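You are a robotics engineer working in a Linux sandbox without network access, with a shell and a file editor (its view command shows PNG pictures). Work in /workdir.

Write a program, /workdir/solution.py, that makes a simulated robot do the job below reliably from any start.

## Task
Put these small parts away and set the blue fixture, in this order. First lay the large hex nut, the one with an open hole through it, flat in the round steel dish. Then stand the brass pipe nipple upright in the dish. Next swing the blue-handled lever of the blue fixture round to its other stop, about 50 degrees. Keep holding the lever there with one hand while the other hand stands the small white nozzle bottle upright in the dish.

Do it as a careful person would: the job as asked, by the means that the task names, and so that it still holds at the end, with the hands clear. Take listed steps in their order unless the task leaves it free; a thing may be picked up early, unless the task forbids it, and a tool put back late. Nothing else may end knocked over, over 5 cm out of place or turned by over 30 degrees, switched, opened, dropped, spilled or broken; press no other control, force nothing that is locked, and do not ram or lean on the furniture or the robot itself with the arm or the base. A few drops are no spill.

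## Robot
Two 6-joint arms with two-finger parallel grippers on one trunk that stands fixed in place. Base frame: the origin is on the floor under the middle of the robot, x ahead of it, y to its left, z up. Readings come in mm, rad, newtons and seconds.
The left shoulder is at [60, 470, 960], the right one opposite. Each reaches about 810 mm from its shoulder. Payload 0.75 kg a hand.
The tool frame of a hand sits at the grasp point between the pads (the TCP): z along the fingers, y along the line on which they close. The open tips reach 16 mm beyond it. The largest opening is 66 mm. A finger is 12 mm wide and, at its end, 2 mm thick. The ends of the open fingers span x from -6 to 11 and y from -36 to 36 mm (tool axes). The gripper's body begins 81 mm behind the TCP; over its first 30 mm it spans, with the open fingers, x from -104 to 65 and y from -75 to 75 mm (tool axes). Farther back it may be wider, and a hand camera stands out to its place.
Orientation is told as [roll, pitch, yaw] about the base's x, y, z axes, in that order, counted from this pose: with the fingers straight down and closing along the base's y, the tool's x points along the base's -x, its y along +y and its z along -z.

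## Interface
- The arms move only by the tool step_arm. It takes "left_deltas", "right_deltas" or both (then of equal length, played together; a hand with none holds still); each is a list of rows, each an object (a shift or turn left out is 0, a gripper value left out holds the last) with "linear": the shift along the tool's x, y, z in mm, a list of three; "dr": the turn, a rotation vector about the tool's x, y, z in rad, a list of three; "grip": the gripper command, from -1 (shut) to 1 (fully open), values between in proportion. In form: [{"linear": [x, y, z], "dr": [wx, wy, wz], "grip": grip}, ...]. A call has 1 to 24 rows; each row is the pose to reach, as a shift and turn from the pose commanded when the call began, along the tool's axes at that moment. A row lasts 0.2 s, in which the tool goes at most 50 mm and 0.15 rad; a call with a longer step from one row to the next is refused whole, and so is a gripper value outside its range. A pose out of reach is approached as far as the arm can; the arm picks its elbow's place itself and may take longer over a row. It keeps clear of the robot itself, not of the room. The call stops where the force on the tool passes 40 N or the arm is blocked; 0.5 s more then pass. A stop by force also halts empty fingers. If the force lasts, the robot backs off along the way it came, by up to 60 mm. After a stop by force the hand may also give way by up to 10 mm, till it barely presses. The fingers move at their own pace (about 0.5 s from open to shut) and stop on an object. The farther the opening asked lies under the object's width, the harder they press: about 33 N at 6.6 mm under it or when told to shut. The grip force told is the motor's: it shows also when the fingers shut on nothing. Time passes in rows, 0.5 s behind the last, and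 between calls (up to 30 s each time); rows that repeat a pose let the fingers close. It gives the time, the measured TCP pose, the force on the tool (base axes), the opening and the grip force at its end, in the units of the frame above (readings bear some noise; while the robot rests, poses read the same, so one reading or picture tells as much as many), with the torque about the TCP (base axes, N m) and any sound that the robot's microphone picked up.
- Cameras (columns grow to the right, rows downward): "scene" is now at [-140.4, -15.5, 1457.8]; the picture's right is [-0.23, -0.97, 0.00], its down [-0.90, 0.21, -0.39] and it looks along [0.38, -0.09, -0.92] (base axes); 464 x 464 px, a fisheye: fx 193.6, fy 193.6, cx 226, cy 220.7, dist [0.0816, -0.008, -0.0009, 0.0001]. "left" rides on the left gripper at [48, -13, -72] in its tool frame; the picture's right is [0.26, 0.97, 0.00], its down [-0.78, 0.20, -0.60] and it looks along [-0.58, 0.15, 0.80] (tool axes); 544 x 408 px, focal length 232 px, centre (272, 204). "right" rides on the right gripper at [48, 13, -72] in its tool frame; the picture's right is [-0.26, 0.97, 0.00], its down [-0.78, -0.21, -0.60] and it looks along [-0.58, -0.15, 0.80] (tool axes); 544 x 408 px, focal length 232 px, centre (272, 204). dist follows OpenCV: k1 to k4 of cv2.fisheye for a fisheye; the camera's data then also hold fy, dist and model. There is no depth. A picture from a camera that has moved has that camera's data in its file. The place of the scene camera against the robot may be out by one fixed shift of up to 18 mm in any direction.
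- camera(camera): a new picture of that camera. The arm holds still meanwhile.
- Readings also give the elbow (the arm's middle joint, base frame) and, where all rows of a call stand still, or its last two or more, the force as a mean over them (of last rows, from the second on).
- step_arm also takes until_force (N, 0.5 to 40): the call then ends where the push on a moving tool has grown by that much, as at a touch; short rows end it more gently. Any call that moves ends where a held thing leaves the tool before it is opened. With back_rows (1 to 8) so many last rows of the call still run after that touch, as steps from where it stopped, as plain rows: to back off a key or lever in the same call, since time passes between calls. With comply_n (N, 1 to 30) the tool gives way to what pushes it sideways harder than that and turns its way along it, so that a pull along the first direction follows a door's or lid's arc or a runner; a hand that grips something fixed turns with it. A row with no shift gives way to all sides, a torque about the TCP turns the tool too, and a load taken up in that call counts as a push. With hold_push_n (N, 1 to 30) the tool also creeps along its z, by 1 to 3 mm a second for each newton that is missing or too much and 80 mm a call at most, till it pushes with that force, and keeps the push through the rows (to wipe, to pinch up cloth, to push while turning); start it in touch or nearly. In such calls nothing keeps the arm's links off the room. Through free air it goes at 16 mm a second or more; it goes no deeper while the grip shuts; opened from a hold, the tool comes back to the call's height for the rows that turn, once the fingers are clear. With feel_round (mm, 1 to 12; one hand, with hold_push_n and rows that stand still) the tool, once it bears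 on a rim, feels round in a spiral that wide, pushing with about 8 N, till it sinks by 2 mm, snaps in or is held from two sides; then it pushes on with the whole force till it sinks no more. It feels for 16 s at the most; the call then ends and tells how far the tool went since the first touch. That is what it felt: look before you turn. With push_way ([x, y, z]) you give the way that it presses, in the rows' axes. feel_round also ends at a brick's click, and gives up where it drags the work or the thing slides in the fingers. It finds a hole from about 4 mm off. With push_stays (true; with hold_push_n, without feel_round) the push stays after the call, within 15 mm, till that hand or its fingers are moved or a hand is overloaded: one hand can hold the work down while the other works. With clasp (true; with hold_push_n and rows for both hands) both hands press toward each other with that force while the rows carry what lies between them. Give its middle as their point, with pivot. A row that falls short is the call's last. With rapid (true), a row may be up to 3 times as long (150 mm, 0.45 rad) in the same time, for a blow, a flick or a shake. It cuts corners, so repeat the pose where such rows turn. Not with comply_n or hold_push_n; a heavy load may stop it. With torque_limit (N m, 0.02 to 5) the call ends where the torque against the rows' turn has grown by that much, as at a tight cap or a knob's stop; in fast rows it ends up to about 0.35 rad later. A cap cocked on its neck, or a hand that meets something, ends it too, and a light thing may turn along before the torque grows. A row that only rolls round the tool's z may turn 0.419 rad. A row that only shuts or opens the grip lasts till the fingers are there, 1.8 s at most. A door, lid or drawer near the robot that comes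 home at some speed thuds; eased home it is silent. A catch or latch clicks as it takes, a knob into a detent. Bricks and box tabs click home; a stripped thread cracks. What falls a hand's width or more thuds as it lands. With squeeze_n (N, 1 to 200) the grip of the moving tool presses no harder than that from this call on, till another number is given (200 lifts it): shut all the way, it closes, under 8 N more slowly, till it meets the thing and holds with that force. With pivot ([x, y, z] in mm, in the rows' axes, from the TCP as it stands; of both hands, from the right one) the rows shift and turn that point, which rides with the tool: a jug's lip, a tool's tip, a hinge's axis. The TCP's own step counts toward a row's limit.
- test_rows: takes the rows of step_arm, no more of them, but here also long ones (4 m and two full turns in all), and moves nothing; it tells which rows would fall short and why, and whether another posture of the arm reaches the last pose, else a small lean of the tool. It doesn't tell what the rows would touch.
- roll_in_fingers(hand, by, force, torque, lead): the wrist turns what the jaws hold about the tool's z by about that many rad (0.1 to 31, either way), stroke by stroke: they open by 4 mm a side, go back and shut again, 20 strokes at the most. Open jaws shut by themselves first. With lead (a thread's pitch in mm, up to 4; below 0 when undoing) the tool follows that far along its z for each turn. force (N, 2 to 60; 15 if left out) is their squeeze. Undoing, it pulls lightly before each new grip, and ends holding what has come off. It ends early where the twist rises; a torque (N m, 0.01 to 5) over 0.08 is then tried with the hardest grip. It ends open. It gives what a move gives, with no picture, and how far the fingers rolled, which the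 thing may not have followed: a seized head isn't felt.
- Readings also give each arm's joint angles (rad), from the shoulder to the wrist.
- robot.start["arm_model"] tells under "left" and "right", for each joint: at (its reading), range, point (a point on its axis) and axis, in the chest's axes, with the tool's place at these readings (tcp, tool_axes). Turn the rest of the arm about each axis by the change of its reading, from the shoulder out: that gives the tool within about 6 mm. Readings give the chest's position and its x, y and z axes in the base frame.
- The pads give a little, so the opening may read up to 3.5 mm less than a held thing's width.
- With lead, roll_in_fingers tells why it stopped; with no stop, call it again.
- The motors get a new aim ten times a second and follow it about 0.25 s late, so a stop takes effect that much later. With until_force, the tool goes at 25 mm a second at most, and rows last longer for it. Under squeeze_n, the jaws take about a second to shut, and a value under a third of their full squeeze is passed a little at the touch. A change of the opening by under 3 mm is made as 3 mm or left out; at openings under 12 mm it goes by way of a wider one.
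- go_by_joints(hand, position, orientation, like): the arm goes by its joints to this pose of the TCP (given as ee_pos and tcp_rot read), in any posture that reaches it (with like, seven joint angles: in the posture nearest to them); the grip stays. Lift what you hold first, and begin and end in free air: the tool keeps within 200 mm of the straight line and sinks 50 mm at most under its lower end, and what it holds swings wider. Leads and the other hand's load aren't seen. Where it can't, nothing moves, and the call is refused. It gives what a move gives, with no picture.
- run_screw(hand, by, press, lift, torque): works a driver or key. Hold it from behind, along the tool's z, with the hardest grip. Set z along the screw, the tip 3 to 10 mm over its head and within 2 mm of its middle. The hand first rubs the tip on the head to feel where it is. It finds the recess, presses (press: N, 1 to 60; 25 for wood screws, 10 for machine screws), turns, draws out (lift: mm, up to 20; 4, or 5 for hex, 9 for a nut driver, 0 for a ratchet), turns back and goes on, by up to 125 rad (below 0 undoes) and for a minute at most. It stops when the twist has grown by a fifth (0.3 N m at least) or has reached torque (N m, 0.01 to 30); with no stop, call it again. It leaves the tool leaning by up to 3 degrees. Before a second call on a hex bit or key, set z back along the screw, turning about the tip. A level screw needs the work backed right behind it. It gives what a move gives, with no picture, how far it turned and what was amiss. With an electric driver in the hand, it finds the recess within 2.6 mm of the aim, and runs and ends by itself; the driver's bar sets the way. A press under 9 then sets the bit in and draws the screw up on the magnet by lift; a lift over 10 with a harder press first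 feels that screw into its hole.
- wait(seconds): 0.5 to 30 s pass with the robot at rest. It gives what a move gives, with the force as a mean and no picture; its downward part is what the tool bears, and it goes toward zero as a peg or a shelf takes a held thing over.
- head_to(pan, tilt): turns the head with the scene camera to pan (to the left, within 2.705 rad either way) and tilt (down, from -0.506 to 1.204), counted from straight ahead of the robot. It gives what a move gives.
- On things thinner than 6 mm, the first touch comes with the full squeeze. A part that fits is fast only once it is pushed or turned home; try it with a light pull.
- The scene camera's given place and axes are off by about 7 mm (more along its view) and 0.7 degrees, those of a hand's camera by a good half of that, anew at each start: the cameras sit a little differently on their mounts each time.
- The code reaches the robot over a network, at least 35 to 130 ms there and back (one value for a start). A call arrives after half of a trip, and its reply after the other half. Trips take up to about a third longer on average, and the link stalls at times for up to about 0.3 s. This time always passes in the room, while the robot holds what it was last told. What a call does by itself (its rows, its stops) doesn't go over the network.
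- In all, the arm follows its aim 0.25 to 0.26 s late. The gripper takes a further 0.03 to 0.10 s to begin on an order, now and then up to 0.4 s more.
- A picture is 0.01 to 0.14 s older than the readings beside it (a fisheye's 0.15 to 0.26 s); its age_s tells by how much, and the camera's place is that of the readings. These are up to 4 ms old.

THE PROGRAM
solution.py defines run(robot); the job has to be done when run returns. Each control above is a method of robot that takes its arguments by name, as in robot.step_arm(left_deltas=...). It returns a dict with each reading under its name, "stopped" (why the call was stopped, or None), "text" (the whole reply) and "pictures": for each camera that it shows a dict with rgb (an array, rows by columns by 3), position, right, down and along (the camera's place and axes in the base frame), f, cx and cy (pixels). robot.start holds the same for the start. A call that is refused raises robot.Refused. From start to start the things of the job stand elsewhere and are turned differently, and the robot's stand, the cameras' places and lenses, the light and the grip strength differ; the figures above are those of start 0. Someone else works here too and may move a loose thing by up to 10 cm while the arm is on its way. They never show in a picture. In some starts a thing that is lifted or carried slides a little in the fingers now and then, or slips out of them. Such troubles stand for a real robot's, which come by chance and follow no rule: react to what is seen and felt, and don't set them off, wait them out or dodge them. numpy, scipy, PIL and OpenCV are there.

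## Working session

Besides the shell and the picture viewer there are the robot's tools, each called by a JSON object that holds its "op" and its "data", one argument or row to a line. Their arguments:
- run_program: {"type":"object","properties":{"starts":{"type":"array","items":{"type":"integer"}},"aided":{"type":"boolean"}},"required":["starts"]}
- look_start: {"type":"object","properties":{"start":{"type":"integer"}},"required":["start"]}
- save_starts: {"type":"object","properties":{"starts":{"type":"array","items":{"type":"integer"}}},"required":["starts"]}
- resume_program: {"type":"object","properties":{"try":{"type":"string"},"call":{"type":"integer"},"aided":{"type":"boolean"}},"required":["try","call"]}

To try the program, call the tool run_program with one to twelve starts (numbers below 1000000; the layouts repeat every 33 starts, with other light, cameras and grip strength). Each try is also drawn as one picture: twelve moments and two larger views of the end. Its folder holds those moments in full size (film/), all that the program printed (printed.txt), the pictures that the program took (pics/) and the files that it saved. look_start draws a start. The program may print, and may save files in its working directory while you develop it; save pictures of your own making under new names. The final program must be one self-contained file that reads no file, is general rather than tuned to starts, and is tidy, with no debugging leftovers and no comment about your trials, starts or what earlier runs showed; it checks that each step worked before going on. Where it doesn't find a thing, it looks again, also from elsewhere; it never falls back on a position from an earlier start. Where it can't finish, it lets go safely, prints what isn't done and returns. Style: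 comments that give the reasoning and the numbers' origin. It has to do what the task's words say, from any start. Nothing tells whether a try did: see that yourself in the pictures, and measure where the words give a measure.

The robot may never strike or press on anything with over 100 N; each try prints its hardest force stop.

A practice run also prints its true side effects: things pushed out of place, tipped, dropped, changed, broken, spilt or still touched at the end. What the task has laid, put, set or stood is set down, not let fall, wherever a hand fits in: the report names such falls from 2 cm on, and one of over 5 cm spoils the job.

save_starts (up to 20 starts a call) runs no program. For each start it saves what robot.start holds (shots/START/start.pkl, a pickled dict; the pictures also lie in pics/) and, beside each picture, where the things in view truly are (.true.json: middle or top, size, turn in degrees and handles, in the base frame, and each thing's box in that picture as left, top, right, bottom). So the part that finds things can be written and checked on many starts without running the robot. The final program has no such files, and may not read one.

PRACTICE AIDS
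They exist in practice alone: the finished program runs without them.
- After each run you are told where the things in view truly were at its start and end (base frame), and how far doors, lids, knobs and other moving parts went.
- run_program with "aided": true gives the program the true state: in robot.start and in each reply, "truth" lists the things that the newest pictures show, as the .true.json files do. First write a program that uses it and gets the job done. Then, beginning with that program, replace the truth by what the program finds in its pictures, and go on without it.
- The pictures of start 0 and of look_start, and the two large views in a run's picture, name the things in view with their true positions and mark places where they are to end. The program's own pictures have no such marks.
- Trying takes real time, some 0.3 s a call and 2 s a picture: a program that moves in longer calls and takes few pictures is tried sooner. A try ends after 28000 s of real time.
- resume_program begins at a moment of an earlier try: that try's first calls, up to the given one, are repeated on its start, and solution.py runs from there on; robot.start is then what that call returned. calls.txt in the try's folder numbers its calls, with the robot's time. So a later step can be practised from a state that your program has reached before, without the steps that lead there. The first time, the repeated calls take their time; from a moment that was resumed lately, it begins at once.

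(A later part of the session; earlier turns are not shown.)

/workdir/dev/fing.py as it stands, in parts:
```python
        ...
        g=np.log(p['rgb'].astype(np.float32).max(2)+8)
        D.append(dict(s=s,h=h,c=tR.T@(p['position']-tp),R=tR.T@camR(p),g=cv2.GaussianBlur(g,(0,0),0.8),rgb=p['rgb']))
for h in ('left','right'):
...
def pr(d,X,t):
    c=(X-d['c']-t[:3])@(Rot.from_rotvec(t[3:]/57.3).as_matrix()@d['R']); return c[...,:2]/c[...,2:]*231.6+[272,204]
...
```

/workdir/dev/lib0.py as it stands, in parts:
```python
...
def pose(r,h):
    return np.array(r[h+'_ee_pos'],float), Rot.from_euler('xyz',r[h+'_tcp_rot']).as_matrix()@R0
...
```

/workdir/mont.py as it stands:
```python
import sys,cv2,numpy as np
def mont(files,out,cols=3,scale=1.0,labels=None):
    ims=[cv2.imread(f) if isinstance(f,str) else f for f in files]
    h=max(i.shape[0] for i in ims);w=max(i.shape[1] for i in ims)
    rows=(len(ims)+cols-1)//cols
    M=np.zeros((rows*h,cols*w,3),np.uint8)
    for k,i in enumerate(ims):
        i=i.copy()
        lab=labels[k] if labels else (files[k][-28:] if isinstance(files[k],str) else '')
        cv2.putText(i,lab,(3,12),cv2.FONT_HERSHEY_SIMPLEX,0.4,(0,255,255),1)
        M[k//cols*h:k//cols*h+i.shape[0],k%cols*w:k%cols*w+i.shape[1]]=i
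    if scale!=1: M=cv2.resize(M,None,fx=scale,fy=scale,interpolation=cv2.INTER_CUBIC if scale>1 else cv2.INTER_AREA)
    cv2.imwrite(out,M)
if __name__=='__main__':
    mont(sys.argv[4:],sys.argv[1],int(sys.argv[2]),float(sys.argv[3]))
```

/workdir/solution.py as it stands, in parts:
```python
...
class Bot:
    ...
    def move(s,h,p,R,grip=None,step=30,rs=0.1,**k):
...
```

```bash
cd /workdir; sed -i '/^d=D\[0\]/,$d' dev/fing.py; cat >> dev/fing.py <<'E'
for d in D: d['c']=np.array([48.2,-12.8 if d['h']=='left' else 12.8,-72.5])
# vertices for the +y finger: outer far point, tip corner A (outer), tip corner A (inner), tip corner B, inner far point
M=np.array([[14,43,-18],[7,35,16],[7,33,16],[-4,33,16],[-11,33,-20.]])
def segs(M):
    o=[]
    for sg in (1,-1):
        m=M*[1,sg,1]
        o+=[(m[0],m[1],sg,np.linspace(0.05,0.9,10)),(m[2],m[3],sg,np.linspace(0.25,0.75,4)),(m[3],m[4],sg,np.linspace(0.08,0.95,10))]
    return o
def pts(d,M,t):
    U=[];N=[]
    for a,b,sg,s in segs(M):
        X=a+(b-a)*s[:,None]; u=pr(d,X,t); e=u[-1]-u[0]; e/=np.linalg.norm(e); n=np.array([e[1],-e[0]])*-sg
        U.append(u);N.append(np.tile(n,(len(s),1)))
    return np.concatenate(U),np.concatenate(N)
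def samp(g,u): return map_coordinates(g,[u[...,1],u[...,0]],order=1,mode='nearest')
T=np.zeros((len(D),6))
G=np.array(np.meshgrid(*[np.arange(-10,10.1,1.0)]*3)).reshape(3,-1).T
def search(d,M):
    X=np.concatenate([a+(b-a)*s[:,None] for a,b,sg,s in segs(M)]); _,N=pts(d,M,np.zeros(6))
    c=(X[None]-d['c']-G[:,None])@d['R']; u=c[...,:2]/c[...,2:]*231.6+[272,204]
    sc=np.clip(samp(d['g'],u+2*N)-samp(d['g'],u-2*N),-0.2,0.4).mean(1)
    return G[sc.argmax()],sc.max()
for it in range(4):
    if it<3:
        for i,d in enumerate(D): T[i,:3],d['sc']=search(d,M); T[i,3:]=0
    ob=[]
    for i,d in enumerate(D):
        U,N=pts(d,M,T[i]); o=np.arange(-5,5.01,0.25) if it<2 else np.arange(-2.5,2.51,0.125)
        lin=np.exp(d['g']); u=U[:,None]+o[None,:,None]*N[:,None]
        pf=samp(lin,u+0.7*N[:,None])-samp(lin,u-0.7*N[:,None]); k=pf.argmax(1); w=(pf.max(1)>3)&(k>0)&(k<len(o)-1)
        ob.append((U+o[k][:,None]*N,w))
    def unp(x):
        m=M.copy(); m[0,:2]=x[0:2]; m[1]=x[2:5]; m[2,0]=x[2];m[2,2]=x[4]; m[3,0]=x[5]; m[3,2]=x[6]; m[4,0]=x[7]; m[2:,1]=x[8]; return m,x[9:].reshape(-1,6)
    def res(x):
        m,t=unp(x); o=[]
        for i,d in enumerate(D):
            U,N=pts(d,m,t[i]); o.append(((ob[i][0]-U)*N).sum(1)*ob[i][1]/0.3)
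        return np.r_[np.concatenate(o),(t/[3,3,3,.25,.25,.25]).ravel()]
    x0=np.r_[M[0,:2],M[1],M[3,0],M[3,2],M[4,0],M[2,1],T.ravel()]
    S=np.zeros((len(D)*54,len(x0)),bool); S[:len(D)*48,:9]=1
    for i in range(len(D)): S[i*48:i*48+48,9+6*i:15+6*i]=1; S[len(D)*48+6*i:len(D)*48+6*i+6,9+6*i:15+6*i]=1
    s=least_squares(res,x0,jac_sparsity=S,loss='soft_l1',max_nfev=15,x_scale='jac'); M,T=unp(s.x)
    print(M.tolist(),np.median(abs(s.fun[:len(D)*48]))*0.3,'mean',T.mean(0),'std',T.std(0))
print(np.round([d['sc'] for d in D],2))
for s in (0,11,22): print(T[2*s])
E
cd dev; time python3 fing.py
```

```text
left [ 48.22 -12.84 -73.43] [0.75 0.44 0.73] [[0.256, 0.9667, -0.0003], [-0.7758, 0.2052, -0.5966], [-0.5767, 0.153, 0.8025]] [0.05 0.06 0.05]
right [ 48.22  12.8  -72.18] [0.48 0.47 0.15] [[-0.256, 0.9667, -0.0003], [-0.7758, -0.2056, -0.5965], [-0.5767, -0.1525, 0.8026]] [0.07 0.07 0.06]
[[14.299490495978798, 44.47609629338833, -18.0], [6.551291044939997, 33.53596582607331, 15.575701638048933], [6.551291044939997, 32.92867743400293, 15.575701638048933], [-3.837912967399493, 32.92867743400293, 16.857899934804788], [-10.65415978789999, 32.92867743400293, -20.0]] 0.27982421465152957 mean [-2.33  0.24 -0.99 -0.02  0.01 -0.04] std [3.31 2.87 4.74 0.29 0.08 0.19]
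[[14.317011395939721, 44.638291090727705, -18.0], [6.510889836047398, 33.42497761216212, 15.657618746625946], [6.510889836047398, 32.87280091739389, 15.657618746625946], [-3.7943673761041747, 32.87280091739389, 16.780071373431525], [-10.620586516526116, 32.87280091739389, -20.0]] 0.2931766170992243 mean [-2.56  0.16 -0.46 -0.02  0.   -0.01] std [3.01 2.87 4.14 0.23 0.08 0.15]
[[16.739348209521236, 42.83716768309811, -18.0], [6.744899374744249, 33.52810281689053, 20.648661653926048], [6.744899374744249, 34.146691068347366, 20.648661653926048], [-4.272315484002372, 34.146691068347366, 20.698437766631514], [-11.116463477759616, 34.146691068347366, -20.0]] 0.11709734898896859 mean [-0.72 -0.07 -0.4  -0.15  0.03 -0.09] std [2.77 3.18 4.63 1.44 0.41 0.38]
[[17.216784063137762, 43.52379638986111, -18.0], [7.1432009481482615, 33.925903622966715, 21.036677178057385], [7.1432009481482615, 34.245491079990614, 21.036677178057385], [-3.8314218381624525, 34.245491079990614, 21.196057961066145], [-10.693686624789061, 34.245491079990614, -20.0]] 0.12829743974507354 mean [-0.06 -0.13 -0.33 -0.18  0.04 -0.12] std [2.8  3.25 4.79 1.54 0.42 0.46]
[0.38 0.39 0.35 0.4  0.26 0.4  0.27 0.4  0.36 0.4  0.27 0.39 0.3  0.37 0.25 0.4  0.39 0.4  0.29 0.4  0.4  0.4  0.36 0.39 0.31 0.4  0.39 0.38 0.36 0.4  0.28 0.4  0.26 0.39 0.29 0.4  0.36 0.32 0.25
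 0.4  0.35 0.39 0.39 0.4  0.38 0.37 0.38 0.4  0.29 0.39 0.3  0.4  0.29 0.39 0.38 0.38 0.29 0.4  0.31 0.4  0.26 0.4  0.4  0.39 0.36 0.4 ]
[ 4.57 -0.48 -3.79  2.06  0.7   0.2 ]
[ 3.29  1.44 -0.35  1.63  0.83  0.12]
[-1.78  0.69  2.2   1.87 -0.42  0.73]
real	0m17.430s
user	0m16.841s
sys	0m0.788s
```

```bash
cd /workdir; python3 - <<'E'
s=open('dev/fing.py').read()
s=s.replace("M=np.array([[14,43,-18],[7,35,16],[7,33,16],[-4,33,16],[-11,33,-20.]])","M=np.array([[16,43,-18],[7,34,19],[7,34,19],[-4,34,19],[-11,34,-20.]]); M=np.array([M,M*[1,-1,1]])")
s=s.replace("m=M*[1,sg,1]","m=M[(1-sg)//2]")
a=s.index("    def unp(x):"); b=s.index("    def res(x):")
s=s[:a]+"""    def unp(x):
        mm=M.copy()
        for m,y in zip(mm,x[:22].reshape(2,11)):
            m[0,:2]=y[0:2]; m[1]=y[2:5]; m[2]=m[1]; m[3]=y[5:8]; m[4,:2]=y[8:10]
        return mm,x[22:].reshape(-1,6)
"""+s[b:]
s=s.replace("x0=np.r_[M[0,:2],M[1],M[3,0],M[3,2],M[4,0],M[2,1],T.ravel()]","x0=np.r_[np.concatenate([np.r_[m[0,:2],m[1],m[3],m[4,:2],0] for m in M]),T.ravel()]")
s=s.replace(",:9]=1",",:22]=1").replace("9+6*i:15+6*i","22+6*i:28+6*i").replace("[3,3,3,.25,.25,.25]","[2.5,2.5,2.5,.1,.1,.1]").replace("max_nfev=15,x_scale='jac'","max_nfev=30,x_scale='jac',tr_options=dict(atol=1e-10,btol=1e-10)")
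s=s.replace("print(M.tolist(),","print(np.round(M,2).tolist(),").replace("'std',T.std(0))","'std',T.std(0),T[::2].mean(0),T[1::2].mean(0))")
open('dev/fing.py','w').write(s)
E
cd dev; time python3 fing.py | tail -9
```

```text
[[[18.73, 38.34, -18.0], [13.84, 28.58, 5.5], [13.84, 28.58, 5.5], [5.13, 28.27, 4.77], [-3.33, 30.52, -20.0]], [[18.73, -38.64, -18.0], [13.85, -28.99, 5.52], [13.85, -28.99, 5.52], [5.47, -28.42, 4.17], [-2.82, -30.57, -20.0]]] 0.12735588181820615 mean [-0.02  0.01 -0.28 -0.02 -0.   -0.  ] std [2.72 3.05 3.89 0.13 0.1  0.28] [ 0.61  1.62 -1.17  0.02  0.   -0.14] [-0.64 -1.59  0.61 -0.05 -0.01  0.14]
[[[19.86, 35.11, -18.0], [15.94, 26.97, 1.1], [15.94, 26.97, 1.1], [7.71, 26.67, 0.38], [0.66, 28.57, -20.0]], [[19.94, -35.27, -18.0], [15.97, -27.47, 1.06], [15.97, -27.47, 1.06], [8.05, -26.94, -0.2], [1.27, -28.7, -20.0]]] 0.13084749533798057 mean [ 0.17 -0.09 -0.27 -0.   -0.01 -0.01] std [2.62 3.27 3.78 0.13 0.1  0.3 ] [ 0.68  2.06 -0.91  0.03  0.   -0.18] [-0.34 -2.24  0.37 -0.04 -0.01  0.15]
[[[19.64, 35.86, -18.0], [15.62, 27.29, 1.84], [15.62, 27.29, 1.84], [7.41, 26.9, 0.9], [0.11, 28.89, -20.0]], [[19.87, -35.56, -18.0], [15.84, -27.61, 1.33], [15.84, -27.61, 1.33], [7.94, -27.04, 0.0], [0.95, -28.89, -20.0]]] 0.1148347367834624 mean [ 0.16 -0.09 -0.25 -0.   -0.   -0.01] std [2.62 3.22 3.48 0.08 0.05 0.3 ] [ 0.6   1.95 -0.73  0.02  0.   -0.17] [-0.29 -2.14  0.23 -0.02 -0.    0.15]
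[[[19.64, 35.88, -18.0], [15.65, 27.24, 1.79], [15.65, 27.24, 1.79], [7.35, 26.93, 1.02], [0.1, 28.89, -20.0]], [[19.82, -35.74, -18.0], [15.81, -27.63, 1.42], [15.81, -27.63, 1.42], [7.89, -27.08, 0.14], [0.84, -28.95, -20.0]]] 0.11964420504724638 mean [ 0.15 -0.1  -0.24 -0.01  0.   -0.  ] std [2.62 3.21 3.47 0.09 0.05 0.29] [ 0.61  1.95 -0.74  0.01  0.   -0.15] [-0.3  -2.14  0.25 -0.03  0.    0.15]
[0.4  0.4  0.38 0.4  0.26 0.4  0.3  0.4  0.39 0.4  0.33 0.4  0.34 0.4  0.29 0.4  0.4  0.4  0.32 0.4  0.4  0.4  0.37 0.4  0.34 0.4  0.4  0.4  0.38 0.4  0.3  0.4  0.28 0.4  0.32 0.4  0.4  0.4  0.27
 0.4  0.38 0.4  0.4  0.4  0.39 0.4  0.38 0.4  0.3  0.4  0.35 0.4  0.27 0.39 0.4  0.4  0.29 0.4  0.36 0.4  0.26 0.4  0.4  0.39 0.36 0.4 ]
[ 4.55 -1.48 -2.21  0.08  0.01 -0.62]
[ 3.67  0.9   0.16  0.09  0.07 -0.5 ]
[-1.75 -0.09  1.66  0.01 -0.04  0.01]
real	0m30.757s
user	0m30.278s
sys	0m0.663s
```

```bash
cd /workdir; mkdir -p src; cat > src/p1_kin.py <<'E'
import itertools

import cv2
import numpy as np
from scipy.ndimage import map_coordinates
from scipy.optimize import least_squares, minimize
from scipy.spatial.transform import Rotation

# --------------------------------------------------------------------------------------
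# Kinematics. Lengths are in mm and angles in rad, in the base frame unless told otherwise.
# --------------------------------------------------------------------------------------

SHOULDER = {"left": np.array([60.0, 470.0, 960.0]), "right": np.array([60.0, -470.0, 960.0])}
# Link lengths as arm_model gives them; the upper arm is cranked against its joint's zero.
UPPER_ARM, CRANK, FOREARM, HAND_LENGTH = 305.85, 0.196, 300.0, 199.7
# Turns the readings (without the dummy third joint) into the angles that are used here.
JOINT_SIGN = {"left": np.array([-1, 1, 1, -1, 1, -1]), "right": np.ones(6)}
FINGERS_DOWN = np.diag([-1.0, 1.0, -1.0])
UP = np.array([0.0, 0.0, 1.0])
FULL_OPENING = 66.0


def turn(axis, angle):
    """Rotation matrices about a coordinate axis (1 is y, 2 is z) for an array of angles."""
    angle = np.asarray(angle, float)
    i, j = (axis + 1) % 3, (axis + 2) % 3
    m = np.zeros(angle.shape + (3, 3))
    m[..., axis, axis] = 1
    m[..., i, i] = m[..., j, j] = np.cos(angle)
    m[..., j, i] = np.sin(angle)
    m[..., i, j] = -np.sin(angle)
    return m


def wrap(angle, period=2 * np.pi):
    return (angle + period / 2) % period - period / 2


def heading(angle):
    """The level unit vector at that angle from the base's x."""
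    angle = np.asarray(angle, float)
    return np.stack([np.cos(angle), np.sin(angle), 0 * angle], -1)


def bearing(vector):
    return np.arctan2(vector[1], vector[0])


def length(vector):
    return np.linalg.norm(vector, axis=-1)


def tool_axes(pose):
    """A pose is (x, y, z, yaw, tilt): the fingers close along a level line and lean from
    straight down by tilt toward the heading yaw, with the camera on their underside."""
    return turn(2, pose[..., 3]) @ turn(1, -pose[..., 4]) @ FINGERS_DOWN


def as_pose(tcp, axes):
    yaw = np.arctan2(-axes[0, 1], axes[1, 1])
    return np.r_[tcp, yaw, np.arctan2(axes[:, 2] @ heading(yaw), -axes[2, 2])]


def forward(side, q):
    """TCP, tool axes, elbow and wrist for joint angles q."""
    waist = turn(2, q[..., 0])
    elbow = SHOULDER[side] + UPPER_ARM * (waist @ turn(1, q[..., 1] + CRANK))[..., 2]
    forearm = waist @ turn(1, q[..., 1] + q[..., 2])
    wrist = elbow + FOREARM * forearm[..., 2]
    axes = forearm @ turn(2, q[..., 3]) @ turn(1, q[..., 4]) @ turn(2, q[..., 5])
    return wrist + HAND_LENGTH * axes[..., 2], axes, elbow, wrist


def inverse(side, tcp, axes):
    """Joint angles with the elbow up; a wrist out of reach gives a straight arm."""
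    w = tcp - HAND_LENGTH * axes[..., 2] - SHOULDER[side]
    waist = np.arctan2(w[..., 1], w[..., 0])
    bend = np.arccos(np.clip((length(w) ** 2 - UPPER_ARM ** 2 - FOREARM ** 2)
                             / (2 * UPPER_ARM * FOREARM), -1, 1))
    upper = (np.arctan2(length(w[..., :2]), w[..., 2])
             - np.arctan2(FOREARM * np.sin(bend), UPPER_ARM + FOREARM * np.cos(bend)))
    m = np.swapaxes(turn(2, waist) @ turn(1, upper + bend), -1, -2) @ axes
    return np.stack([waist, upper - CRANK, bend + CRANK, np.arctan2(m[..., 1, 2], m[..., 0, 2]),
                     np.arccos(np.clip(m[..., 2, 2], -1, 1)),
                     np.arctan2(m[..., 2, 1], -m[..., 2, 0])], -1)


E
cat > src/p2_cal.py <<'E'
# --------------------------------------------------------------------------------------
# Cameras and self-calibration. The joint readings are off by a few degrees, which turns
# the hand's camera too. These offsets are found from the bench's speckled top, which has
# to lie in one level plane in all pictures; the camera's seat is found from the fingertips.
# --------------------------------------------------------------------------------------

BENCH_GUESS = 880.0  # height of the workbench; only the first guess, it is then measured
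# The left camera's nominal place and axes (columns: right, down, along) in the tool frame.
CAMERA_PLACE = np.array([48.2, -12.8, -72.8])
CAMERA_AXES = Rotation.from_matrix([[0.2560, -0.7758, -0.5767], [0.9667, 0.2054, 0.1528],
                                    [0.0, -0.5966, 0.8025]]).as_matrix()
# The tip of the open +y finger as the camera sees it (tool frame): a point on its outer
# edge, the two corners of its end, and a point on its inner edge.
FINGERTIP = np.array([[13.8, 43.3, -6.6], [8.9, 33.2, 17.2], [-0.9, 32.7, 15.9], [-9.6, 35.0, -9.0]])
# Further corners of that finger; with the tip they enclose all that it hides.
FINGER_ROOT = np.array([[26, 54, -40], [-26, 36, -52], [-30, 60, -52], [26, 34, -40], [15, 56, -52.0]])


def sample(image, uv):
    return map_coordinates(image, [uv[..., 1], uv[..., 0]], order=1, mode="nearest")


def smooth(image, sigma):
    return cv2.GaussianBlur(image, (0, 0), sigma)


class View:
    """A picture with its camera's pose; a hand's picture takes it from the calibration."""

    def __init__(self, picture, calibration=None, opening=FULL_OPENING):
        self.rgb = np.asarray(picture["rgb"], np.float32)
        self.size = self.rgb.shape[1::-1]
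        self.focal = float(picture["f"])
        self.centre = np.array([picture["cx"], picture["cy"]], float)
        self.fisheye = picture.get("dist") if picture.get("model") == "fisheye" else None
        self.place = np.array(picture["position"], float)
        self.axes = Rotation.from_matrix(
            np.array([picture["right"], picture["down"], picture["along"]]).T).as_matrix()
        # Edges are weighed on a log scale, which makes them independent of the exposure.
        self.log = np.log(self.rgb.mean(2) + 10)
        self.calibration, self.opening = calibration, opening
        self.clear = np.ones(self.log.shape, np.float32)
        if calibration:
            axes = self.axes @ calibration.nominal_axes.T
            self.reading = inverse(calibration.side, self.place - axes @ calibration.nominal_place, axes)
            self.update()

    def update(self):
        """Takes over the newest calibration and masks what the fingers hide."""
        self.tcp, self.tool, self.place, self.axes = self.calibration.camera(self.reading)
        self.clear[:] = 1
        for sign in (1, -1):
            finger = (np.r_[FINGERTIP, FINGER_ROOT] - [0, (FULL_OPENING - self.opening) / 2, 0]) * [1, sign, 1]
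            outline = self.project(self.tcp + finger @ self.tool.T)
            cv2.fillConvexPoly(self.clear, cv2.convexHull(np.round(outline).astype(np.int32)), 0)
        self.clear = cv2.erode(self.clear, np.ones((7, 7), np.uint8))

    def project(self, points):
        c = (points - self.place) @ self.axes
        if self.fisheye is None:
            return self.centre + self.focal * c[..., :2] / np.maximum(c[..., 2:], 1e-3)
        off_axis = length(c[..., :2])[..., None] + 1e-9
        angle = np.arctan2(off_axis, c[..., 2:])
        angle = angle * (1 + sum(k * angle ** (2 * n + 2) for n, k in enumerate(self.fisheye)))
        return self.centre + self.focal * angle * c[..., :2] / off_axis

    def visible(self, uv):
        """1 where a pixel lies in the picture and beside the fingers, else 0."""
        inside = np.all((uv > 2) & (uv < np.array(self.size) - 3), -1)
        return inside * (sample(self.clear, uv) > 0.5)

    def ground(self, uv, z):
        """Where the rays of a hand camera's pixels meet the height z."""
        ray = np.concatenate([(uv - self.centre) / self.focal, np.ones(np.shape(uv)[:-1] + (1,))], -1) @ self.axes.T
        return self.place + ray * ((z - self.place[2]) / np.minimum(ray[..., 2:], -1e-3))

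    def from_above(self, image, grid, z):
        """The image redrawn as a map of the plane at height z, and where that map is valid."""
        uv = self.project(grid.points(z)).clip(-10, 2000).astype(np.float32)
        valid = cv2.remap(self.clear, uv[..., 0], uv[..., 1], cv2.INTER_LINEAR) > 0.99
        return cv2.remap(image, uv[..., 0], uv[..., 1], cv2.INTER_LINEAR, borderMode=cv2.BORDER_REPLICATE), valid


class Grid:
    """A level raster; its columns run along x and its rows along y."""

    def __init__(self, low, high, step):
        self.low, self.step = np.array(low[:2], float), step
        self.shape = tuple(((np.array(high[:2]) - self.low) / step + 1).astype(int)[::-1])

    def points(self, z):
        rows, columns = np.indices(self.shape)
        return np.dstack([self.low[0] + columns * self.step, self.low[1] + rows * self.step,
                          np.full(self.shape, z)])

    def point(self, cell, z):
        xy = self.low + np.asarray(cell) * self.step
        return np.concatenate([xy, np.full(xy.shape[:-1] + (1,), z)], -1)

    def cell(self, point):
        return (point[..., :2] - self.low) / self.step


BENCH_GRID = Grid((180, -300), (980, 760), 1.0)  # all of the bench that the hands can reach


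def bench_texture(view, bench):
    """The bench's speckles (1 to 6 mm in size) from above, and where they can be seen."""
    image, valid = view.from_above(smooth(view.log, 0.6), BENCH_GRID, bench)
    # Beyond about 60 degrees from the vertical the speckles smear out.
    valid &= length(BENCH_GRID.points(0)[..., :2] - view.place[:2]) < 1.9 * (view.place[2] - bench)
    weight = valid.astype(np.float32)
    fine, coarse = (smooth(image * weight, s) / (smooth(weight, s) + 1e-4) for s in (1.0, 5.0))
    # Clipping keeps the strong edges of things on the bench from outweighing the speckles.
    return np.clip(fine - coarse, -0.06, 0.06) * weight, valid


class Calibration:
    """What the readings of one arm have to be corrected by."""

    # Unknowns and their expected spread: six joint offsets (mostly in the wrist), the elbow's
    # sag at a level forearm, the camera's turn on its mount, and the bench's height.
    SPREAD = np.array([0.012, 0.012, 0.015, 0.07, 0.04, 0.015, 0.015, 0.005, 0.005, 0.005, 12.0])

    def __init__(self, side):
        self.side = side
        mirror = np.diag([1, 1 if side == "left" else -1, 1])
        self.nominal_place = mirror @ CAMERA_PLACE
        self.nominal_axes = mirror @ CAMERA_AXES * [mirror[1, 1], 1, 1]
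        self.mount = self.nominal_place.copy()
        self.unknowns = np.zeros(len(self.SPREAD))
        self.views, self.matches = [], []

    @property
    def bench(self):
        return BENCH_GUESS + self.unknowns[10]

    def offsets(self, q, unknowns=None):
        """True minus read joint angles."""
        unknowns = self.unknowns if unknowns is None else unknowns
        sag = unknowns[6] * (np.sin(q[..., 1] + q[..., 2]) - 0.95)
        return unknowns[:6] + sag[..., None] * np.eye(6)[2]

    def camera(self, reading, unknowns=None):
        """True TCP, tool axes, camera place and camera axes at a joint reading."""
        unknowns = self.unknowns if unknowns is None else unknowns
        tcp, tool, _, _ = forward(self.side, reading + self.offsets(reading, unknowns))
        askew = Rotation.from_rotvec(unknowns[7:10]).as_matrix()
        return tcp, tool, tcp + tool @ self.mount, tool @ askew @ self.nominal_axes

    def find_mount(self, views):
        """Shifts the camera on the hand till the fingertips' outline lies on dark-to-light edges."""
        points, inward = [], []
        for sign in (1, -1):
            tip = FINGERTIP * [1, sign, 1]
            for a, b, count in zip(tip, tip[1:], (10, 5, 10)):
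                points.append(a + (b - a) * np.linspace(0.1, 0.9, count)[:, None])
                inward += [sign] * count
        along = np.concatenate([np.gradient(p, axis=0) for p in points])
        points, inward = np.concatenate(points), np.array(inward)

        def pixels(p, mounts):
            c = (p - mounts[..., None, :]) @ self.nominal_axes
            return views[0].centre + views[0].focal * c[..., :2] / c[..., 2:]

        tangent = pixels(points + 0.1 * along, self.mount) - pixels(points, self.mount)
        outward = tangent[:, ::-1] * [-1, 1] * (inward / length(tangent))[:, None]
        # The fingers stand still in the picture while the background changes, so the mean shows them best.
        image = smooth(np.mean([v.rgb.max(2) for v in views], 0), 0.7)
        mount = self.nominal_place
        for reach, step, gap in ((12, 1.0, 2.0), (1.5, 0.25, 1.0)):
            span = np.arange(-reach, reach + 0.01, step)
            mounts = mount + np.array(list(itertools.product(span, repeat=3)))
            uv = pixels(points, mounts)
            outside, inside = sample(image, uv + gap * outward), sample(image, uv - gap * outward)
            contrast = (outside - inside) / (sample(image, uv + 5 * outward) + 10)
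            mount = mounts[np.argmax(np.minimum(contrast, 0.6).mean(1))]
        self.mount = mount

    def add(self, view):
        """Matches a picture's bench with the two most alike earlier ones, and solves anew."""
        view.update()
        texture, valid = bench_texture(view, self.bench)
        alike = sorted(self.views, key=lambda v: length(v.place - view.place) + 150 * length(v.axes[:, 2] - view.axes[:, 2]))
        self.views.append(view)
        for other in alike[:2]:
            here, there = self.match(texture, valid, *bench_texture(other, self.bench))
            if len(here):
                self.matches.append((len(self.views) - 1, view.project(BENCH_GRID.point(here, self.bench)),
                                     self.views.index(other), other.project(BENCH_GRID.point(there, self.bench))))
        if self.matches:
            self.solve()

    @staticmethod
    def match(texture, valid, other, other_valid, half=14, search=20):
        """Cells of two bench maps that show the same speckles."""
        both = cv2.erode((valid & other_valid).astype(np.uint8), np.ones((2 * half + 1,) * 2, np.uint8))
        edge = half + search
        stride = max(8, int(np.sqrt(both.sum() / 250)))  # about 250 patches are plenty
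        here, there = [], []
        for row, column in edge + stride * np.argwhere(both[edge:-edge:stride, edge:-edge:stride]):
            fit = cv2.matchTemplate(other[row - edge:row + edge + 1, column - edge:column + edge + 1],
                                    texture[row - half:row + half + 1, column - half:column + half + 1],
                                    cv2.TM_CCOEFF_NORMED)
            _, best, _, (x, y) = cv2.minMaxLoc(fit)
            if best > 0.45 and 0 < x < 2 * search and 0 < y < 2 * search:
                # A parabola through the peak gives the fraction of a cell.
                peak = [(a - c) / (2 * (a + c - 2 * best) - 1e-9)
                        for a, c in ((fit[y, x - 1], fit[y, x + 1]), (fit[y - 1, x], fit[y + 1, x]))]
                here.append((column, row))
                there.append((column + x - search + peak[0], row + y - search + peak[1]))
        here, there = np.array(here, float), np.array(there, float)
        if len(here) >= 12:
            # Only points of one plane agree on a homography; that drops the things on the bench.
            _, agree = cv2.findHomography(here, there, cv2.RANSAC, 0.7)
            if agree is not None and agree.sum() >= 12:
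                return here[agree.ravel() > 0], there[agree.ravel() > 0]
        return [], []

    def solve(self):
        readings = np.array([v.reading for v in self.views])
        first = np.concatenate([np.full(len(m[1]), m[0]) for m in self.matches])
        second = np.concatenate([np.full(len(m[3]), m[2]) for m in self.matches])
        focal, centre = self.views[0].focal, self.views[0].centre
        rays = (np.concatenate([m[1] for m in self.matches]) - centre) / focal
        rays = np.c_[rays, np.ones(len(rays))]
        seen = np.concatenate([m[3] for m in self.matches])
        # The points of one pair share the pose's own noise, so a pair counts as about ten points.
        weight = np.concatenate([np.full(len(m[1]), np.sqrt(10 / len(m[1]))) for m in self.matches])[:, None]

        def misfit(scaled):
            unknowns = scaled * self.SPREAD
            _, _, place, axes = self.camera(readings, unknowns)
            ray = np.einsum("nij,nj->ni", axes[first], rays)
            point = place[first] + ray * ((BENCH_GUESS + unknowns[10] - place[first, 2]) / ray[:, 2])[:, None]
            c = np.einsum("ni,nij->nj", point - place[second], axes[second])
            error = (centre + focal * c[:, :2] / c[:, 2:] - seen) / 0.5  # good to half a pixel
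            return np.r_[(weight * error / (1 + (error / 2) ** 2) ** 0.25).ravel(), scaled]

        self.unknowns = least_squares(misfit, self.unknowns / self.SPREAD, max_nfev=30).x * self.SPREAD
        for view in self.views:
            view.update()


E
cat > dev/t1.py <<'E'
import pickle,time,sys
exec(open('/workdir/src/p1_kin.py').read()+open('/workdir/src/p2_cal.py').read())
np.set_printoptions(precision=2,suppress=True,linewidth=200)
for run in ['004_start0','004_start11','004_start22']:
    log=pickle.load(open(f'/workdir/runs/{run}/log.pkl','rb'))
    c=Calibration('left')
    V=[View(r['pictures']['left'],c) for n,k,r,_ in log if n=='camera' and 'left' in r['pictures']]
    c.find_mount(V[:3]); print(run,'mount',c.mount-c.nominal_place)
    cr=Calibration('right'); cr.find_mount([View(r['pictures']['right'],cr) for n,k,r,_ in log if 'right' in r['pictures']]); print(' right',cr.mount-cr.nominal_place)
    for i in [0,1,2,3,12,13,14,15,16,17,18]:
        t=time.time(); n=len(c.matches); c.add(V[i]); print(i,[len(m[1]) for m in c.matches[n:]],c.unknowns[:10]*57.3,'%.1f'%c.bench,'%.1fs'%(time.time()-t))
E
cd dev; python3 t1.py
```

```text
004_start0 mount [ 5.75 -3.5  -2.25]
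 right [-1.   -4.75  4.25]
0 [] [0. 0. 0. 0. 0. 0. 0. 0. 0. 0.] 880.0 0.1s
1 [212] [ 0.    0.14 -0.08 -3.38 -1.    0.73 -0.   -0.    0.    0.08] 879.2 0.2s
2 [225, 227] [-0.    0.26  0.03 -3.63 -1.16  0.57  0.07 -0.06 -0.    0.07] 876.4 0.3s
3 [229, 245] [ 0.    0.05  0.03 -3.51 -0.73  0.77  0.13 -0.03 -0.09  0.09] 878.7 0.3s
12 [228, 211] [ 0.   -0.04  0.51 -3.45 -1.14  0.73  0.03  0.02 -0.17  0.1 ] 877.4 0.3s
13 [264, 217] [ 0.   -0.16  0.68 -3.41 -1.25  0.69  0.14  0.06 -0.25  0.04] 876.9 0.3s
14 [168, 222] [ 0.   -0.17  0.74 -3.37 -1.18  0.73  0.18  0.19 -0.37  0.04] 876.5 0.3s
15 [203, 160] [ 0.   -0.13  0.72 -3.33 -1.1   0.75  0.13  0.29 -0.46  0.04] 876.3 0.3s
16 [147, 82] [-0.   -0.43  0.73 -3.32 -0.86  0.76  1.06  0.21 -0.62  0.04] 878.7 0.3s
17 [92] [-0.   -0.43  0.72 -3.33 -0.82  0.76  1.09  0.19 -0.63  0.07] 878.8 0.3s
18 [37] [ 0.   -0.43  0.69 -3.32 -0.79  0.77  1.04  0.21 -0.66  0.07] 879.0 0.3s
004_start11 mount [ 4.75 -0.75  0.75]
 right [-1.   -1.   -3.25]
0 [] [0. 0. 0. 0. 0. 0. 0. 0. 0. 0.] 880.0 0.1s
1 [217] [-0.    0.06  0.16  2.9   1.38 -0.24  0.   -0.03  0.01 -0.03] 880.1 0.2s
2 [227, 235] [-0.   -0.09  0.04  3.09  1.51 -0.15 -0.07 -0.03  0.01 -0.02] 882.6 0.3s
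3 [230, 235] [ 0.    0.13 -0.09  2.89  1.13 -0.43 -0.17 -0.1   0.12 -0.05] 880.3 0.3s
12 [251, 241] [-0.    0.1   0.39  2.9   0.66 -0.51 -0.01 -0.06  0.14  0.02] 878.0 0.3s
13 [250, 300] [-0.    0.03  0.53  2.9   0.55 -0.55  0.17 -0.07  0.12 -0.02] 877.5 0.3s
14 [204, 247] [ 0.   -0.03  0.61  2.92  0.51 -0.53  0.29 -0.06  0.15 -0.02] 877.4 0.3s
15 [245, 261] [ 0.   -0.09  0.6   2.93  0.56 -0.54  0.16 -0.06  0.13 -0.01] 877.9 0.3s
16 [215, 166] [ 0.   -0.05  0.49  2.92  0.68 -0.52 -0.03 -0.06  0.08 -0.01] 878.2 0.3s
17 [135] [ 0.   -0.07  0.5   2.92  0.7  -0.52 -0.04 -0.07  0.06 -0.  ] 878.3 0.3s
18 [17] [-0.   -0.02  0.47  2.92  0.75 -0.52  0.05 -0.05  0.01 -0.01] 878.2 0.3s
004_start22 mount [-2.25 -2.5   2.5 ]
 right [-3.5   0.    3.75]
0 [] [0. 0. 0. 0. 0. 0. 0. 0. 0. 0.] 880.0 0.1s
1 [149] [ 0.   -0.01  0.03  4.18  0.51 -0.27  0.01 -0.02  0.   -0.03] 880.2 0.2s
2 [190, 185] [-0.   -0.02 -0.02  4.24  0.64  0.    0.   -0.01 -0.01 -0.01] 881.1 0.3s
3 [200, 198] [-0.    0.14 -0.08  4.09  0.44 -0.12 -0.05 -0.03  0.05 -0.02] 879.4 0.3s
12 [139, 122] [-0.    0.11 -0.24  4.13  0.69 -0.07 -0.45 -0.05 -0.02 -0.04] 880.8 0.3s
13 [176, 211] [-0.    0.08 -0.14  4.12  0.68 -0.11 -0.26 -0.05 -0.11 -0.07] 880.3 0.3s
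14 [225, 223] [-0.    0.06 -0.1   4.12  0.68 -0.1  -0.16 -0.08 -0.11 -0.07] 880.2 0.3s
15 [261, 215] [ 0.    0.04 -0.16  4.1   0.76 -0.11 -0.11 -0.12 -0.16 -0.07] 880.8 0.3s
16 [196, 151] [-0.    0.04 -0.23  4.07  0.89 -0.07 -0.1  -0.12 -0.23 -0.1 ] 881.2 0.3s
17 [111] [-0.    0.02 -0.25  4.07  0.96 -0.06 -0.12 -0.13 -0.29 -0.1 ] 881.5 0.2s
18 [17] [-0.    0.08 -0.23  4.06  0.95 -0.06 -0.01 -0.11 -0.3  -0.11] 880.9 0.2s
```

```bash
cd /workdir; cat > src/p5_arm.py <<'E'
# --------------------------------------------------------------------------------------
# Moving an arm. Poses are true ones; the calibration and the joints' friction are allowed for.
# --------------------------------------------------------------------------------------

FAST, CARRY, SLOW = 32.0, 20.0, 6.0  # mm a row of 0.2 s
MM_PER_RAD = 350.0  # weighs turns against shifts, so a fast row turns by 0.09 rad at most


def spread_out(poses, step):
    """Poses along the straight legs between the given ones, at most a step apart."""
    poses = np.array(poses, float)
    path = [poses[:1]]
    for a, b in zip(poses, poses[1:]):
        count = int(np.ceil(max(length((b - a)[:3]), MM_PER_RAD * length((b - a)[3:]), 1e-6) / step))
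        path.append(a + (b - a) * np.linspace(0, 1, count + 1)[1:, None])
    return np.concatenate(path)


class Arm:
    def __init__(self, robot, side):
        self.robot, self.side = robot, side
        self.calibration = Calibration(side)
        self.take(robot.start)
        self.command = self.reading.copy()
        self.lead = np.zeros(6)  # command minus reading, midway between a joint's two ways of moving

    def take(self, reply):
        self.reading = np.array(reply[self.side + "_joint angles"])[[0, 1, 3, 4, 5, 6]] * JOINT_SIGN[self.side]
        self.opening = reply[self.side + "_width"]

    @property
    def joints(self):
        return self.reading + self.calibration.offsets(self.reading)

    @property
    def pose(self):
        return as_pose(*forward(self.side, self.joints)[:2])

    def look(self, calibrate=True):
        picture = self.robot.camera(camera=self.side)["pictures"][self.side]
        view = View(picture, self.calibration, self.opening)
        if calibrate:
            self.calibration.add(view)
        return view

    def friction(self, q):
        """How far each joint trails its command while it moves; the shoulder's grows with its load."""
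        band = np.tile([0.003, 0.0, 0.008, 0.006, 0.005, 0.006], (len(q), 1))
        band[:, 1] = 0.010 + 0.011 * length((forward(self.side, q)[3] - SHOULDER[self.side])[:, :2]) / 550
        return band

    def follow(self, poses, step, grip=None, touching=False):
        """Goes through the poses in straight legs. False if the robot stopped the move."""
        path = spread_out([self.pose, *poses], step)
        if step > SLOW:  # the last row is split, so that the arm does not swing past its aim
            path = np.r_[path[:-1], path[-2] + (path[-1] - path[-2]) * np.array([[0.55], [0.85], [1.0]])]
        q = inverse(self.side, path[:, :3], tool_axes(path))
        q -= self.calibration.offsets(q)
        q += (self.reading - q[0]) * np.linspace(1, 0, len(q))[:, None]
        band = self.friction(q)
        # Each joint is commanded ahead by its friction, in the way in which it is to move.
        way = np.clip((self.command - self.reading - self.lead) / band[0], -1, 1)
        turned_at, commands = q[0], []
        for target, width in zip(q[1:], band[1:]):
            moves = np.abs(target - turned_at) > 0.0015
            way = np.where(moves, np.sign(target - turned_at), way)
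            turned_at = np.where(moves, target, turned_at)
            commands.append(target + self.lead + way * width)
        before = self.reading
        if not self.send(commands, grip):
            return False
        if not touching:  # a push against something would be mistaken for the arm's own weight
            trail = self.command - self.reading
            moved = (np.abs(way) == 1) & (np.abs(self.reading - before) > 0.003)
            self.lead = np.where(moved, trail - way * band[-1], np.clip(self.lead, trail - band[-1], trail + band[-1]))
        return True

    def send(self, commands, grip=None):
        """Plays joint commands as step_arm rows."""
        queue = []
        for a, b in zip([self.command, *commands], commands):
            (p, axes, _, _), (p_next, axes_next, _, _) = forward(self.side, a), forward(self.side, b)
            angle = Rotation.from_matrix(axes.T @ axes_next).magnitude()
            count = int(max(length(p_next - p) / 44, angle / 0.11)) + 1  # within a row's 50 mm and 0.15 rad
            queue += [a + (b - a) * (k + 1) / count for k in range(count)]
        for start in range(0, len(queue), 24):
            chunk = np.array(queue[start:start + 24])
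            origin, axes, _, _ = forward(self.side, self.command)
            tcps, aims, _, _ = forward(self.side, chunk)
            turns = Rotation.from_matrix(axes.T @ aims).as_rotvec()
            rows = [{"linear": shift.tolist(), "dr": dr.tolist()} for shift, dr in zip((tcps - origin) @ axes, turns)]
            if grip is not None:
                rows[0]["grip"] = float(np.clip(2 * grip / FULL_OPENING - 1, -1, 1))
            reply = self.robot.step_arm(**{self.side + "_deltas": rows})
            self.take(reply)
            self.command = chunk[-1]
            if reply["stopped"]:  # the robot has dropped the old command
                self.command, self.lead = self.reading.copy(), np.zeros(6)
                return False
        return True

    def settle(self, pose, within=1.2):
        """Corrects what friction has left of the way to a pose."""
        for _ in range(3):
            if length((self.pose - pose)[:3]) < within:
                break
            if not self.follow([pose], SLOW):
                return False
        return length((self.pose - pose)[:3]) < within + 3

    def grip(self, opening):
        """Opens or shuts to a width, and waits till the fingers are there."""
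        return self.send([self.command] * 3, opening)


E
cat > dev/rec.py <<'E'

# ---- development only: records every call
import pickle as _pickle
class _Rec:
    def __init__(s,robot):
        s._r=robot; s.start=robot.start; s.Refused=robot.Refused; s.log=[('start',None,s._cl(robot.start))]; s.truth={}
        s._t(robot.start)
    def _t(s,r):
        for t in r.get('truth') or []: s.truth[t['name']]=t
    def _cl(s,r):
        o={k:v for k,v in dict(r).items() if k!='pictures'}
        o['pictures']={c:dict(p) for c,p in (r.get('pictures') or {}).items()}
        return o
    def note(s,*a): s.log.append(('note',a,{'pictures':{}}))
    def __getattr__(s,n):
        f=getattr(s._r,n)
        def g(**k):
            r=f(**k); s.log.append((n,k,s._cl(r))); s._t(r)
            if r.get('stopped'): print('STOP call',len(s.log)-1,r['stopped'])
            return r
        return g
_run=run
def run(robot):
    global REC
    REC=_Rec(robot)
    try: _run(REC)
    finally: _pickle.dump(REC.log,open('log.pkl','wb'))
E
cat > dev/e3.py <<'E'
def run(robot):
    np.set_printoptions(precision=1,suppress=True)
    L,R=Arm(robot,'left'),Arm(robot,'right')
    robot.head_to(pan=0.0,tilt=0.7)
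    errs=[]
    def go(a,p):
        p=np.array(p,float); a.follow([p],FAST); errs.append(length((a.pose-p)[:3])); return a.look()
    if L.pose[0]>340: L.follow([[300,L.pose[1],1115,0,0]],FAST)
    V=[go(L,p) for p in ([270,390,1100,-0.5,0.1],[300,280,1090,-0.5,0.25],[390,270,1060,-0.2,0.55],[400,370,1040,0.0,0.8])]
    L.calibration.find_mount(V); L.calibration.solve()
    go(L,[270,330,1090,-0.6,0.3])
    V=[go(R,p) for p in ([290,-130,1130,0.9,0.45],[370,-130,1120,0.7,0.6],[330,-250,1130,0.4,0.15],[430,-340,1100,0.1,0.1])]
    R.calibration.find_mount(V); R.calibration.solve()
    robot.camera(camera='scene')
    print(np.array(errs))
    for a in (L,R): print([len(m[1]) for m in a.calibration.matches],a.calibration.unknowns[:6]*57.3,a.calibration.bench)
E
cat src/p1_kin.py src/p2_cal.py src/p5_arm.py dev/e3.py dev/rec.py > solution.py
```

```text
(no output)
```

{"op": "run_program", "data": {
  "starts": [1,12,18],
  "aided": true
}}

```text
start 1: the program ran to its end; ended at 27 s after 21 calls; force stops 0; side effects: none; picture: runs/005_start1/film.png
truly, at the start (base frame, mm): heavy hex nut middle [559.0, 392.0, 888.0], turned -6.0 degrees; steel sorting dish middle [361.0, 27.0, 901.0], turned -114.0 degrees; brass pipe nipple middle [666.0, 267.0, 903.0], turned -126.0 degrees; blue holding fixture swing arm middle [527.0, -458.0, 896.0], turned to 0.0 degrees (shut 0.0, open 50.0); thread lock bottle middle [340.0, -200.0, 1002.0], turned 90.0 degrees; impact driver middle [604.0, 501.0, 1031.0], turned -22.0 degrees; impact driver socket middle [681.0, 470.0, 1105.0], turned to 0.0 degrees (shut 0.0, open 360.0); battery pack middle [613.0, 497.0, 901.0], turned -22.0 degrees; pipe plug middle [654.0, 391.0, 894.0], turned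 -10.0 degrees
truly, at the end (base frame, mm): heavy hex nut middle [559.0, 392.0, 888.0], turned -6.0 degrees; steel sorting dish middle [361.0, 27.0, 901.0], turned -114.0 degrees; brass pipe nipple middle [666.0, 267.0, 903.0], turned -126.0 degrees; blue holding fixture swing arm middle [527.0, -458.0, 896.0], turned to 0.0 degrees (shut 0.0, open 50.0); thread lock bottle middle [340.0, -200.0, 1002.0], turned 90.0 degrees; impact driver middle [604.0, 501.0, 1031.0], turned -22.0 degrees; impact driver trigger middle [634.0, 489.0, 1053.0], slid to -0.0 (shut 0.0, open 6.0); battery pack middle [613.0, 497.0, 901.0], turned -22.0 degrees; impact driver socket middle [681.0, 470.0, 1105.0], turned to 0.0 degrees (shut 0.0, open 360.0); hammer middle [565.0, -20.0, 896.0], turned 94.0 degrees
truly, parts that move: blue holding fixture swing arm turns from 0 (shut) to 50 (open) degrees: 0 at the start, 0 to 0 on the way, 0 at the end; impact driver socket turns from 0 (shut) to 360 (open) degrees: 0 at the start, 0 to 0 on the way, 0 at the end; impact driver trigger slides from 0 (shut) to 6 (open) mm: -0 at the start, -0 to -0 on the way, -0 at the end
[3.4 3.3 3.  5.3 4.5 7.3 4.8 4.  3.8]
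[216, 209, 193, 211, 212, 185, 193] [-0.  -0.  -0.1 -2.4 -0.3  0.3] 880.9955868654571
[50, 38, 63, 23, 37] [ 0.   0.3 -0.   1.1 -0.1 -4.3] 874.041857325226

start 12: the program ran to its end; ended at 25 s after 20 calls; force stops 0; side effects: none; picture: runs/005_start12/film.png
truly, at the start (base frame, mm): heavy hex nut middle [706.0, 205.0, 888.0], turned -166.0 degrees; steel sorting dish middle [473.0, 253.0, 901.0], turned 99.0 degrees; brass pipe nipple middle [774.0, 453.0, 903.0], turned -76.0 degrees; blue holding fixture swing arm middle [527.0, -458.0, 896.0], turned to 0.0 degrees (shut 0.0, open 50.0); thread lock bottle middle [340.0, -200.0, 1002.0], turned 90.0 degrees; impact driver middle [604.0, 501.0, 1031.0], turned -22.0 degrees; gearbox housing middle [577.0, 917.0, 1226.0], turned 90.0 degrees; battery pack middle [613.0, 497.0, 901.0], turned -22.0 degrees; impact driver socket middle [681.0, 470.0, 1105.0], turned to 0.0 degrees (shut 0.0, open 360.0); hammer middle [565.0, -20.0, 896.0], turned 94.0 degrees
truly, at the end (base frame, mm): heavy hex nut middle [706.0, 205.0, 888.0], turned -166.0 degrees; steel sorting dish middle [473.0, 253.0, 901.0], turned 99.0 degrees; brass pipe nipple middle [774.0, 453.0, 903.0], turned -76.0 degrees; blue holding fixture swing arm middle [527.0, -458.0, 896.0], turned to 0.0 degrees (shut 0.0, open 50.0); thread lock bottle middle [340.0, -200.0, 1002.0], turned 90.0 degrees; impact driver middle [604.0, 501.0, 1031.0], turned -22.0 degrees; impact driver trigger middle [634.0, 489.0, 1053.0], slid to -0.0 (shut 0.0, open 6.0); battery pack middle [613.0, 497.0, 901.0], turned -22.0 degrees; hammer middle [565.0, -20.0, 896.0], turned 94.0 degrees
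truly, parts that move: blue holding fixture swing arm turns from 0 (shut) to 50 (open) degrees: 0 at the start, 0 to 0 on the way, 0 at the end; impact driver socket turns from 0 (shut) to 360 (open) degrees: 0 at the start, 0 to 0 on the way, 0 at the end; impact driver trigger slides from 0 (shut) to 6 (open) mm: -0 at the start, -0 to -0 on the way, -0 at the end
[3.5 2.9 0.7 2.9 3.3 1.3 1.5 2.6 4.8]
[83, 94, 62, 141, 154, 118, 128] [ 0.  -0.   0.1 -3.9 -0.2 -1.7] 878.9161736279643
[124, 92, 125, 25, 36] [ 0.   0.3 -0.2 -0.8  0.3  2.1] 876.6798782862656

start 18: the program ran to its end; ended at 25 s after 20 calls; force stops 0; side effects: none; picture: runs/005_start18/film.png
truly, at the start (base frame, mm): heavy hex nut middle [605.0, 490.0, 888.0], turned 116.0 degrees; steel sorting dish middle [370.0, 336.0, 901.0], turned -159.0 degrees; brass pipe nipple middle [749.0, 574.0, 903.0], turned 42.0 degrees; blue holding fixture swing arm middle [527.0, -308.0, 896.0], turned to 0.0 degrees (shut 0.0, open 50.0); thread lock bottle middle [340.0, -50.0, 1002.0], turned 90.0 degrees; impact driver middle [604.0, 651.0, 1031.0], turned -22.0 degrees; battery pack middle [613.0, 647.0, 901.0], turned -22.0 degrees
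truly, at the end (base frame, mm): heavy hex nut middle [605.0, 490.0, 888.0], turned 116.0 degrees; steel sorting dish middle [370.0, 336.0, 901.0], turned -159.0 degrees; brass pipe nipple middle [749.0, 574.0, 903.0], turned 42.0 degrees; blue holding fixture swing arm middle [527.0, -308.0, 896.0], turned to 0.0 degrees (shut 0.0, open 50.0); thread lock bottle middle [340.0, -50.0, 1002.0], turned 90.0 degrees; hammer middle [565.0, 130.0, 896.0], turned 94.0 degrees
truly, parts that move: blue holding fixture swing arm turns from 0 (shut) to 50 (open) degrees: 0 at the start, 0 to 0 on the way, 0 at the end; impact driver trigger slides from 0 (shut) to 6 (open) mm: -0 at the start, -0 to -0 on the way, -0 at the end; impact driver socket turns from 0 (shut) to 360 (open) degrees: 0 at the start, 0 to 0 on the way, 0 at the end
[4.4 6.1 2.  6.  5.  1.8 2.2 2.7 6.3]
[73, 130, 101, 209, 181, 121, 70] [ 0.   0.2 -0.   0.1  0.   0.1] 879.7047335314325
[12, 26, 19] [ 0.  -1.7  0.4  5.6 -3.2  0.2] 907.9692925491174
```

```bash
cd /workdir; ls runs/005_start18/pics/*.png | xargs -n1 basename | tr '\n' ' '; python3 mont.py v/a.png 3 1 $(ls runs/005_start18/pics/*.png | grep -v 000_ | head -9)
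```

```text
000_left.png 000_right.png 000_scene.png 003_left.png 006_left.png 008_left.png 010_left.png 013_left.png 015_right.png 018_right.png 020_right.png 022_right.png 023_scene.png 
```

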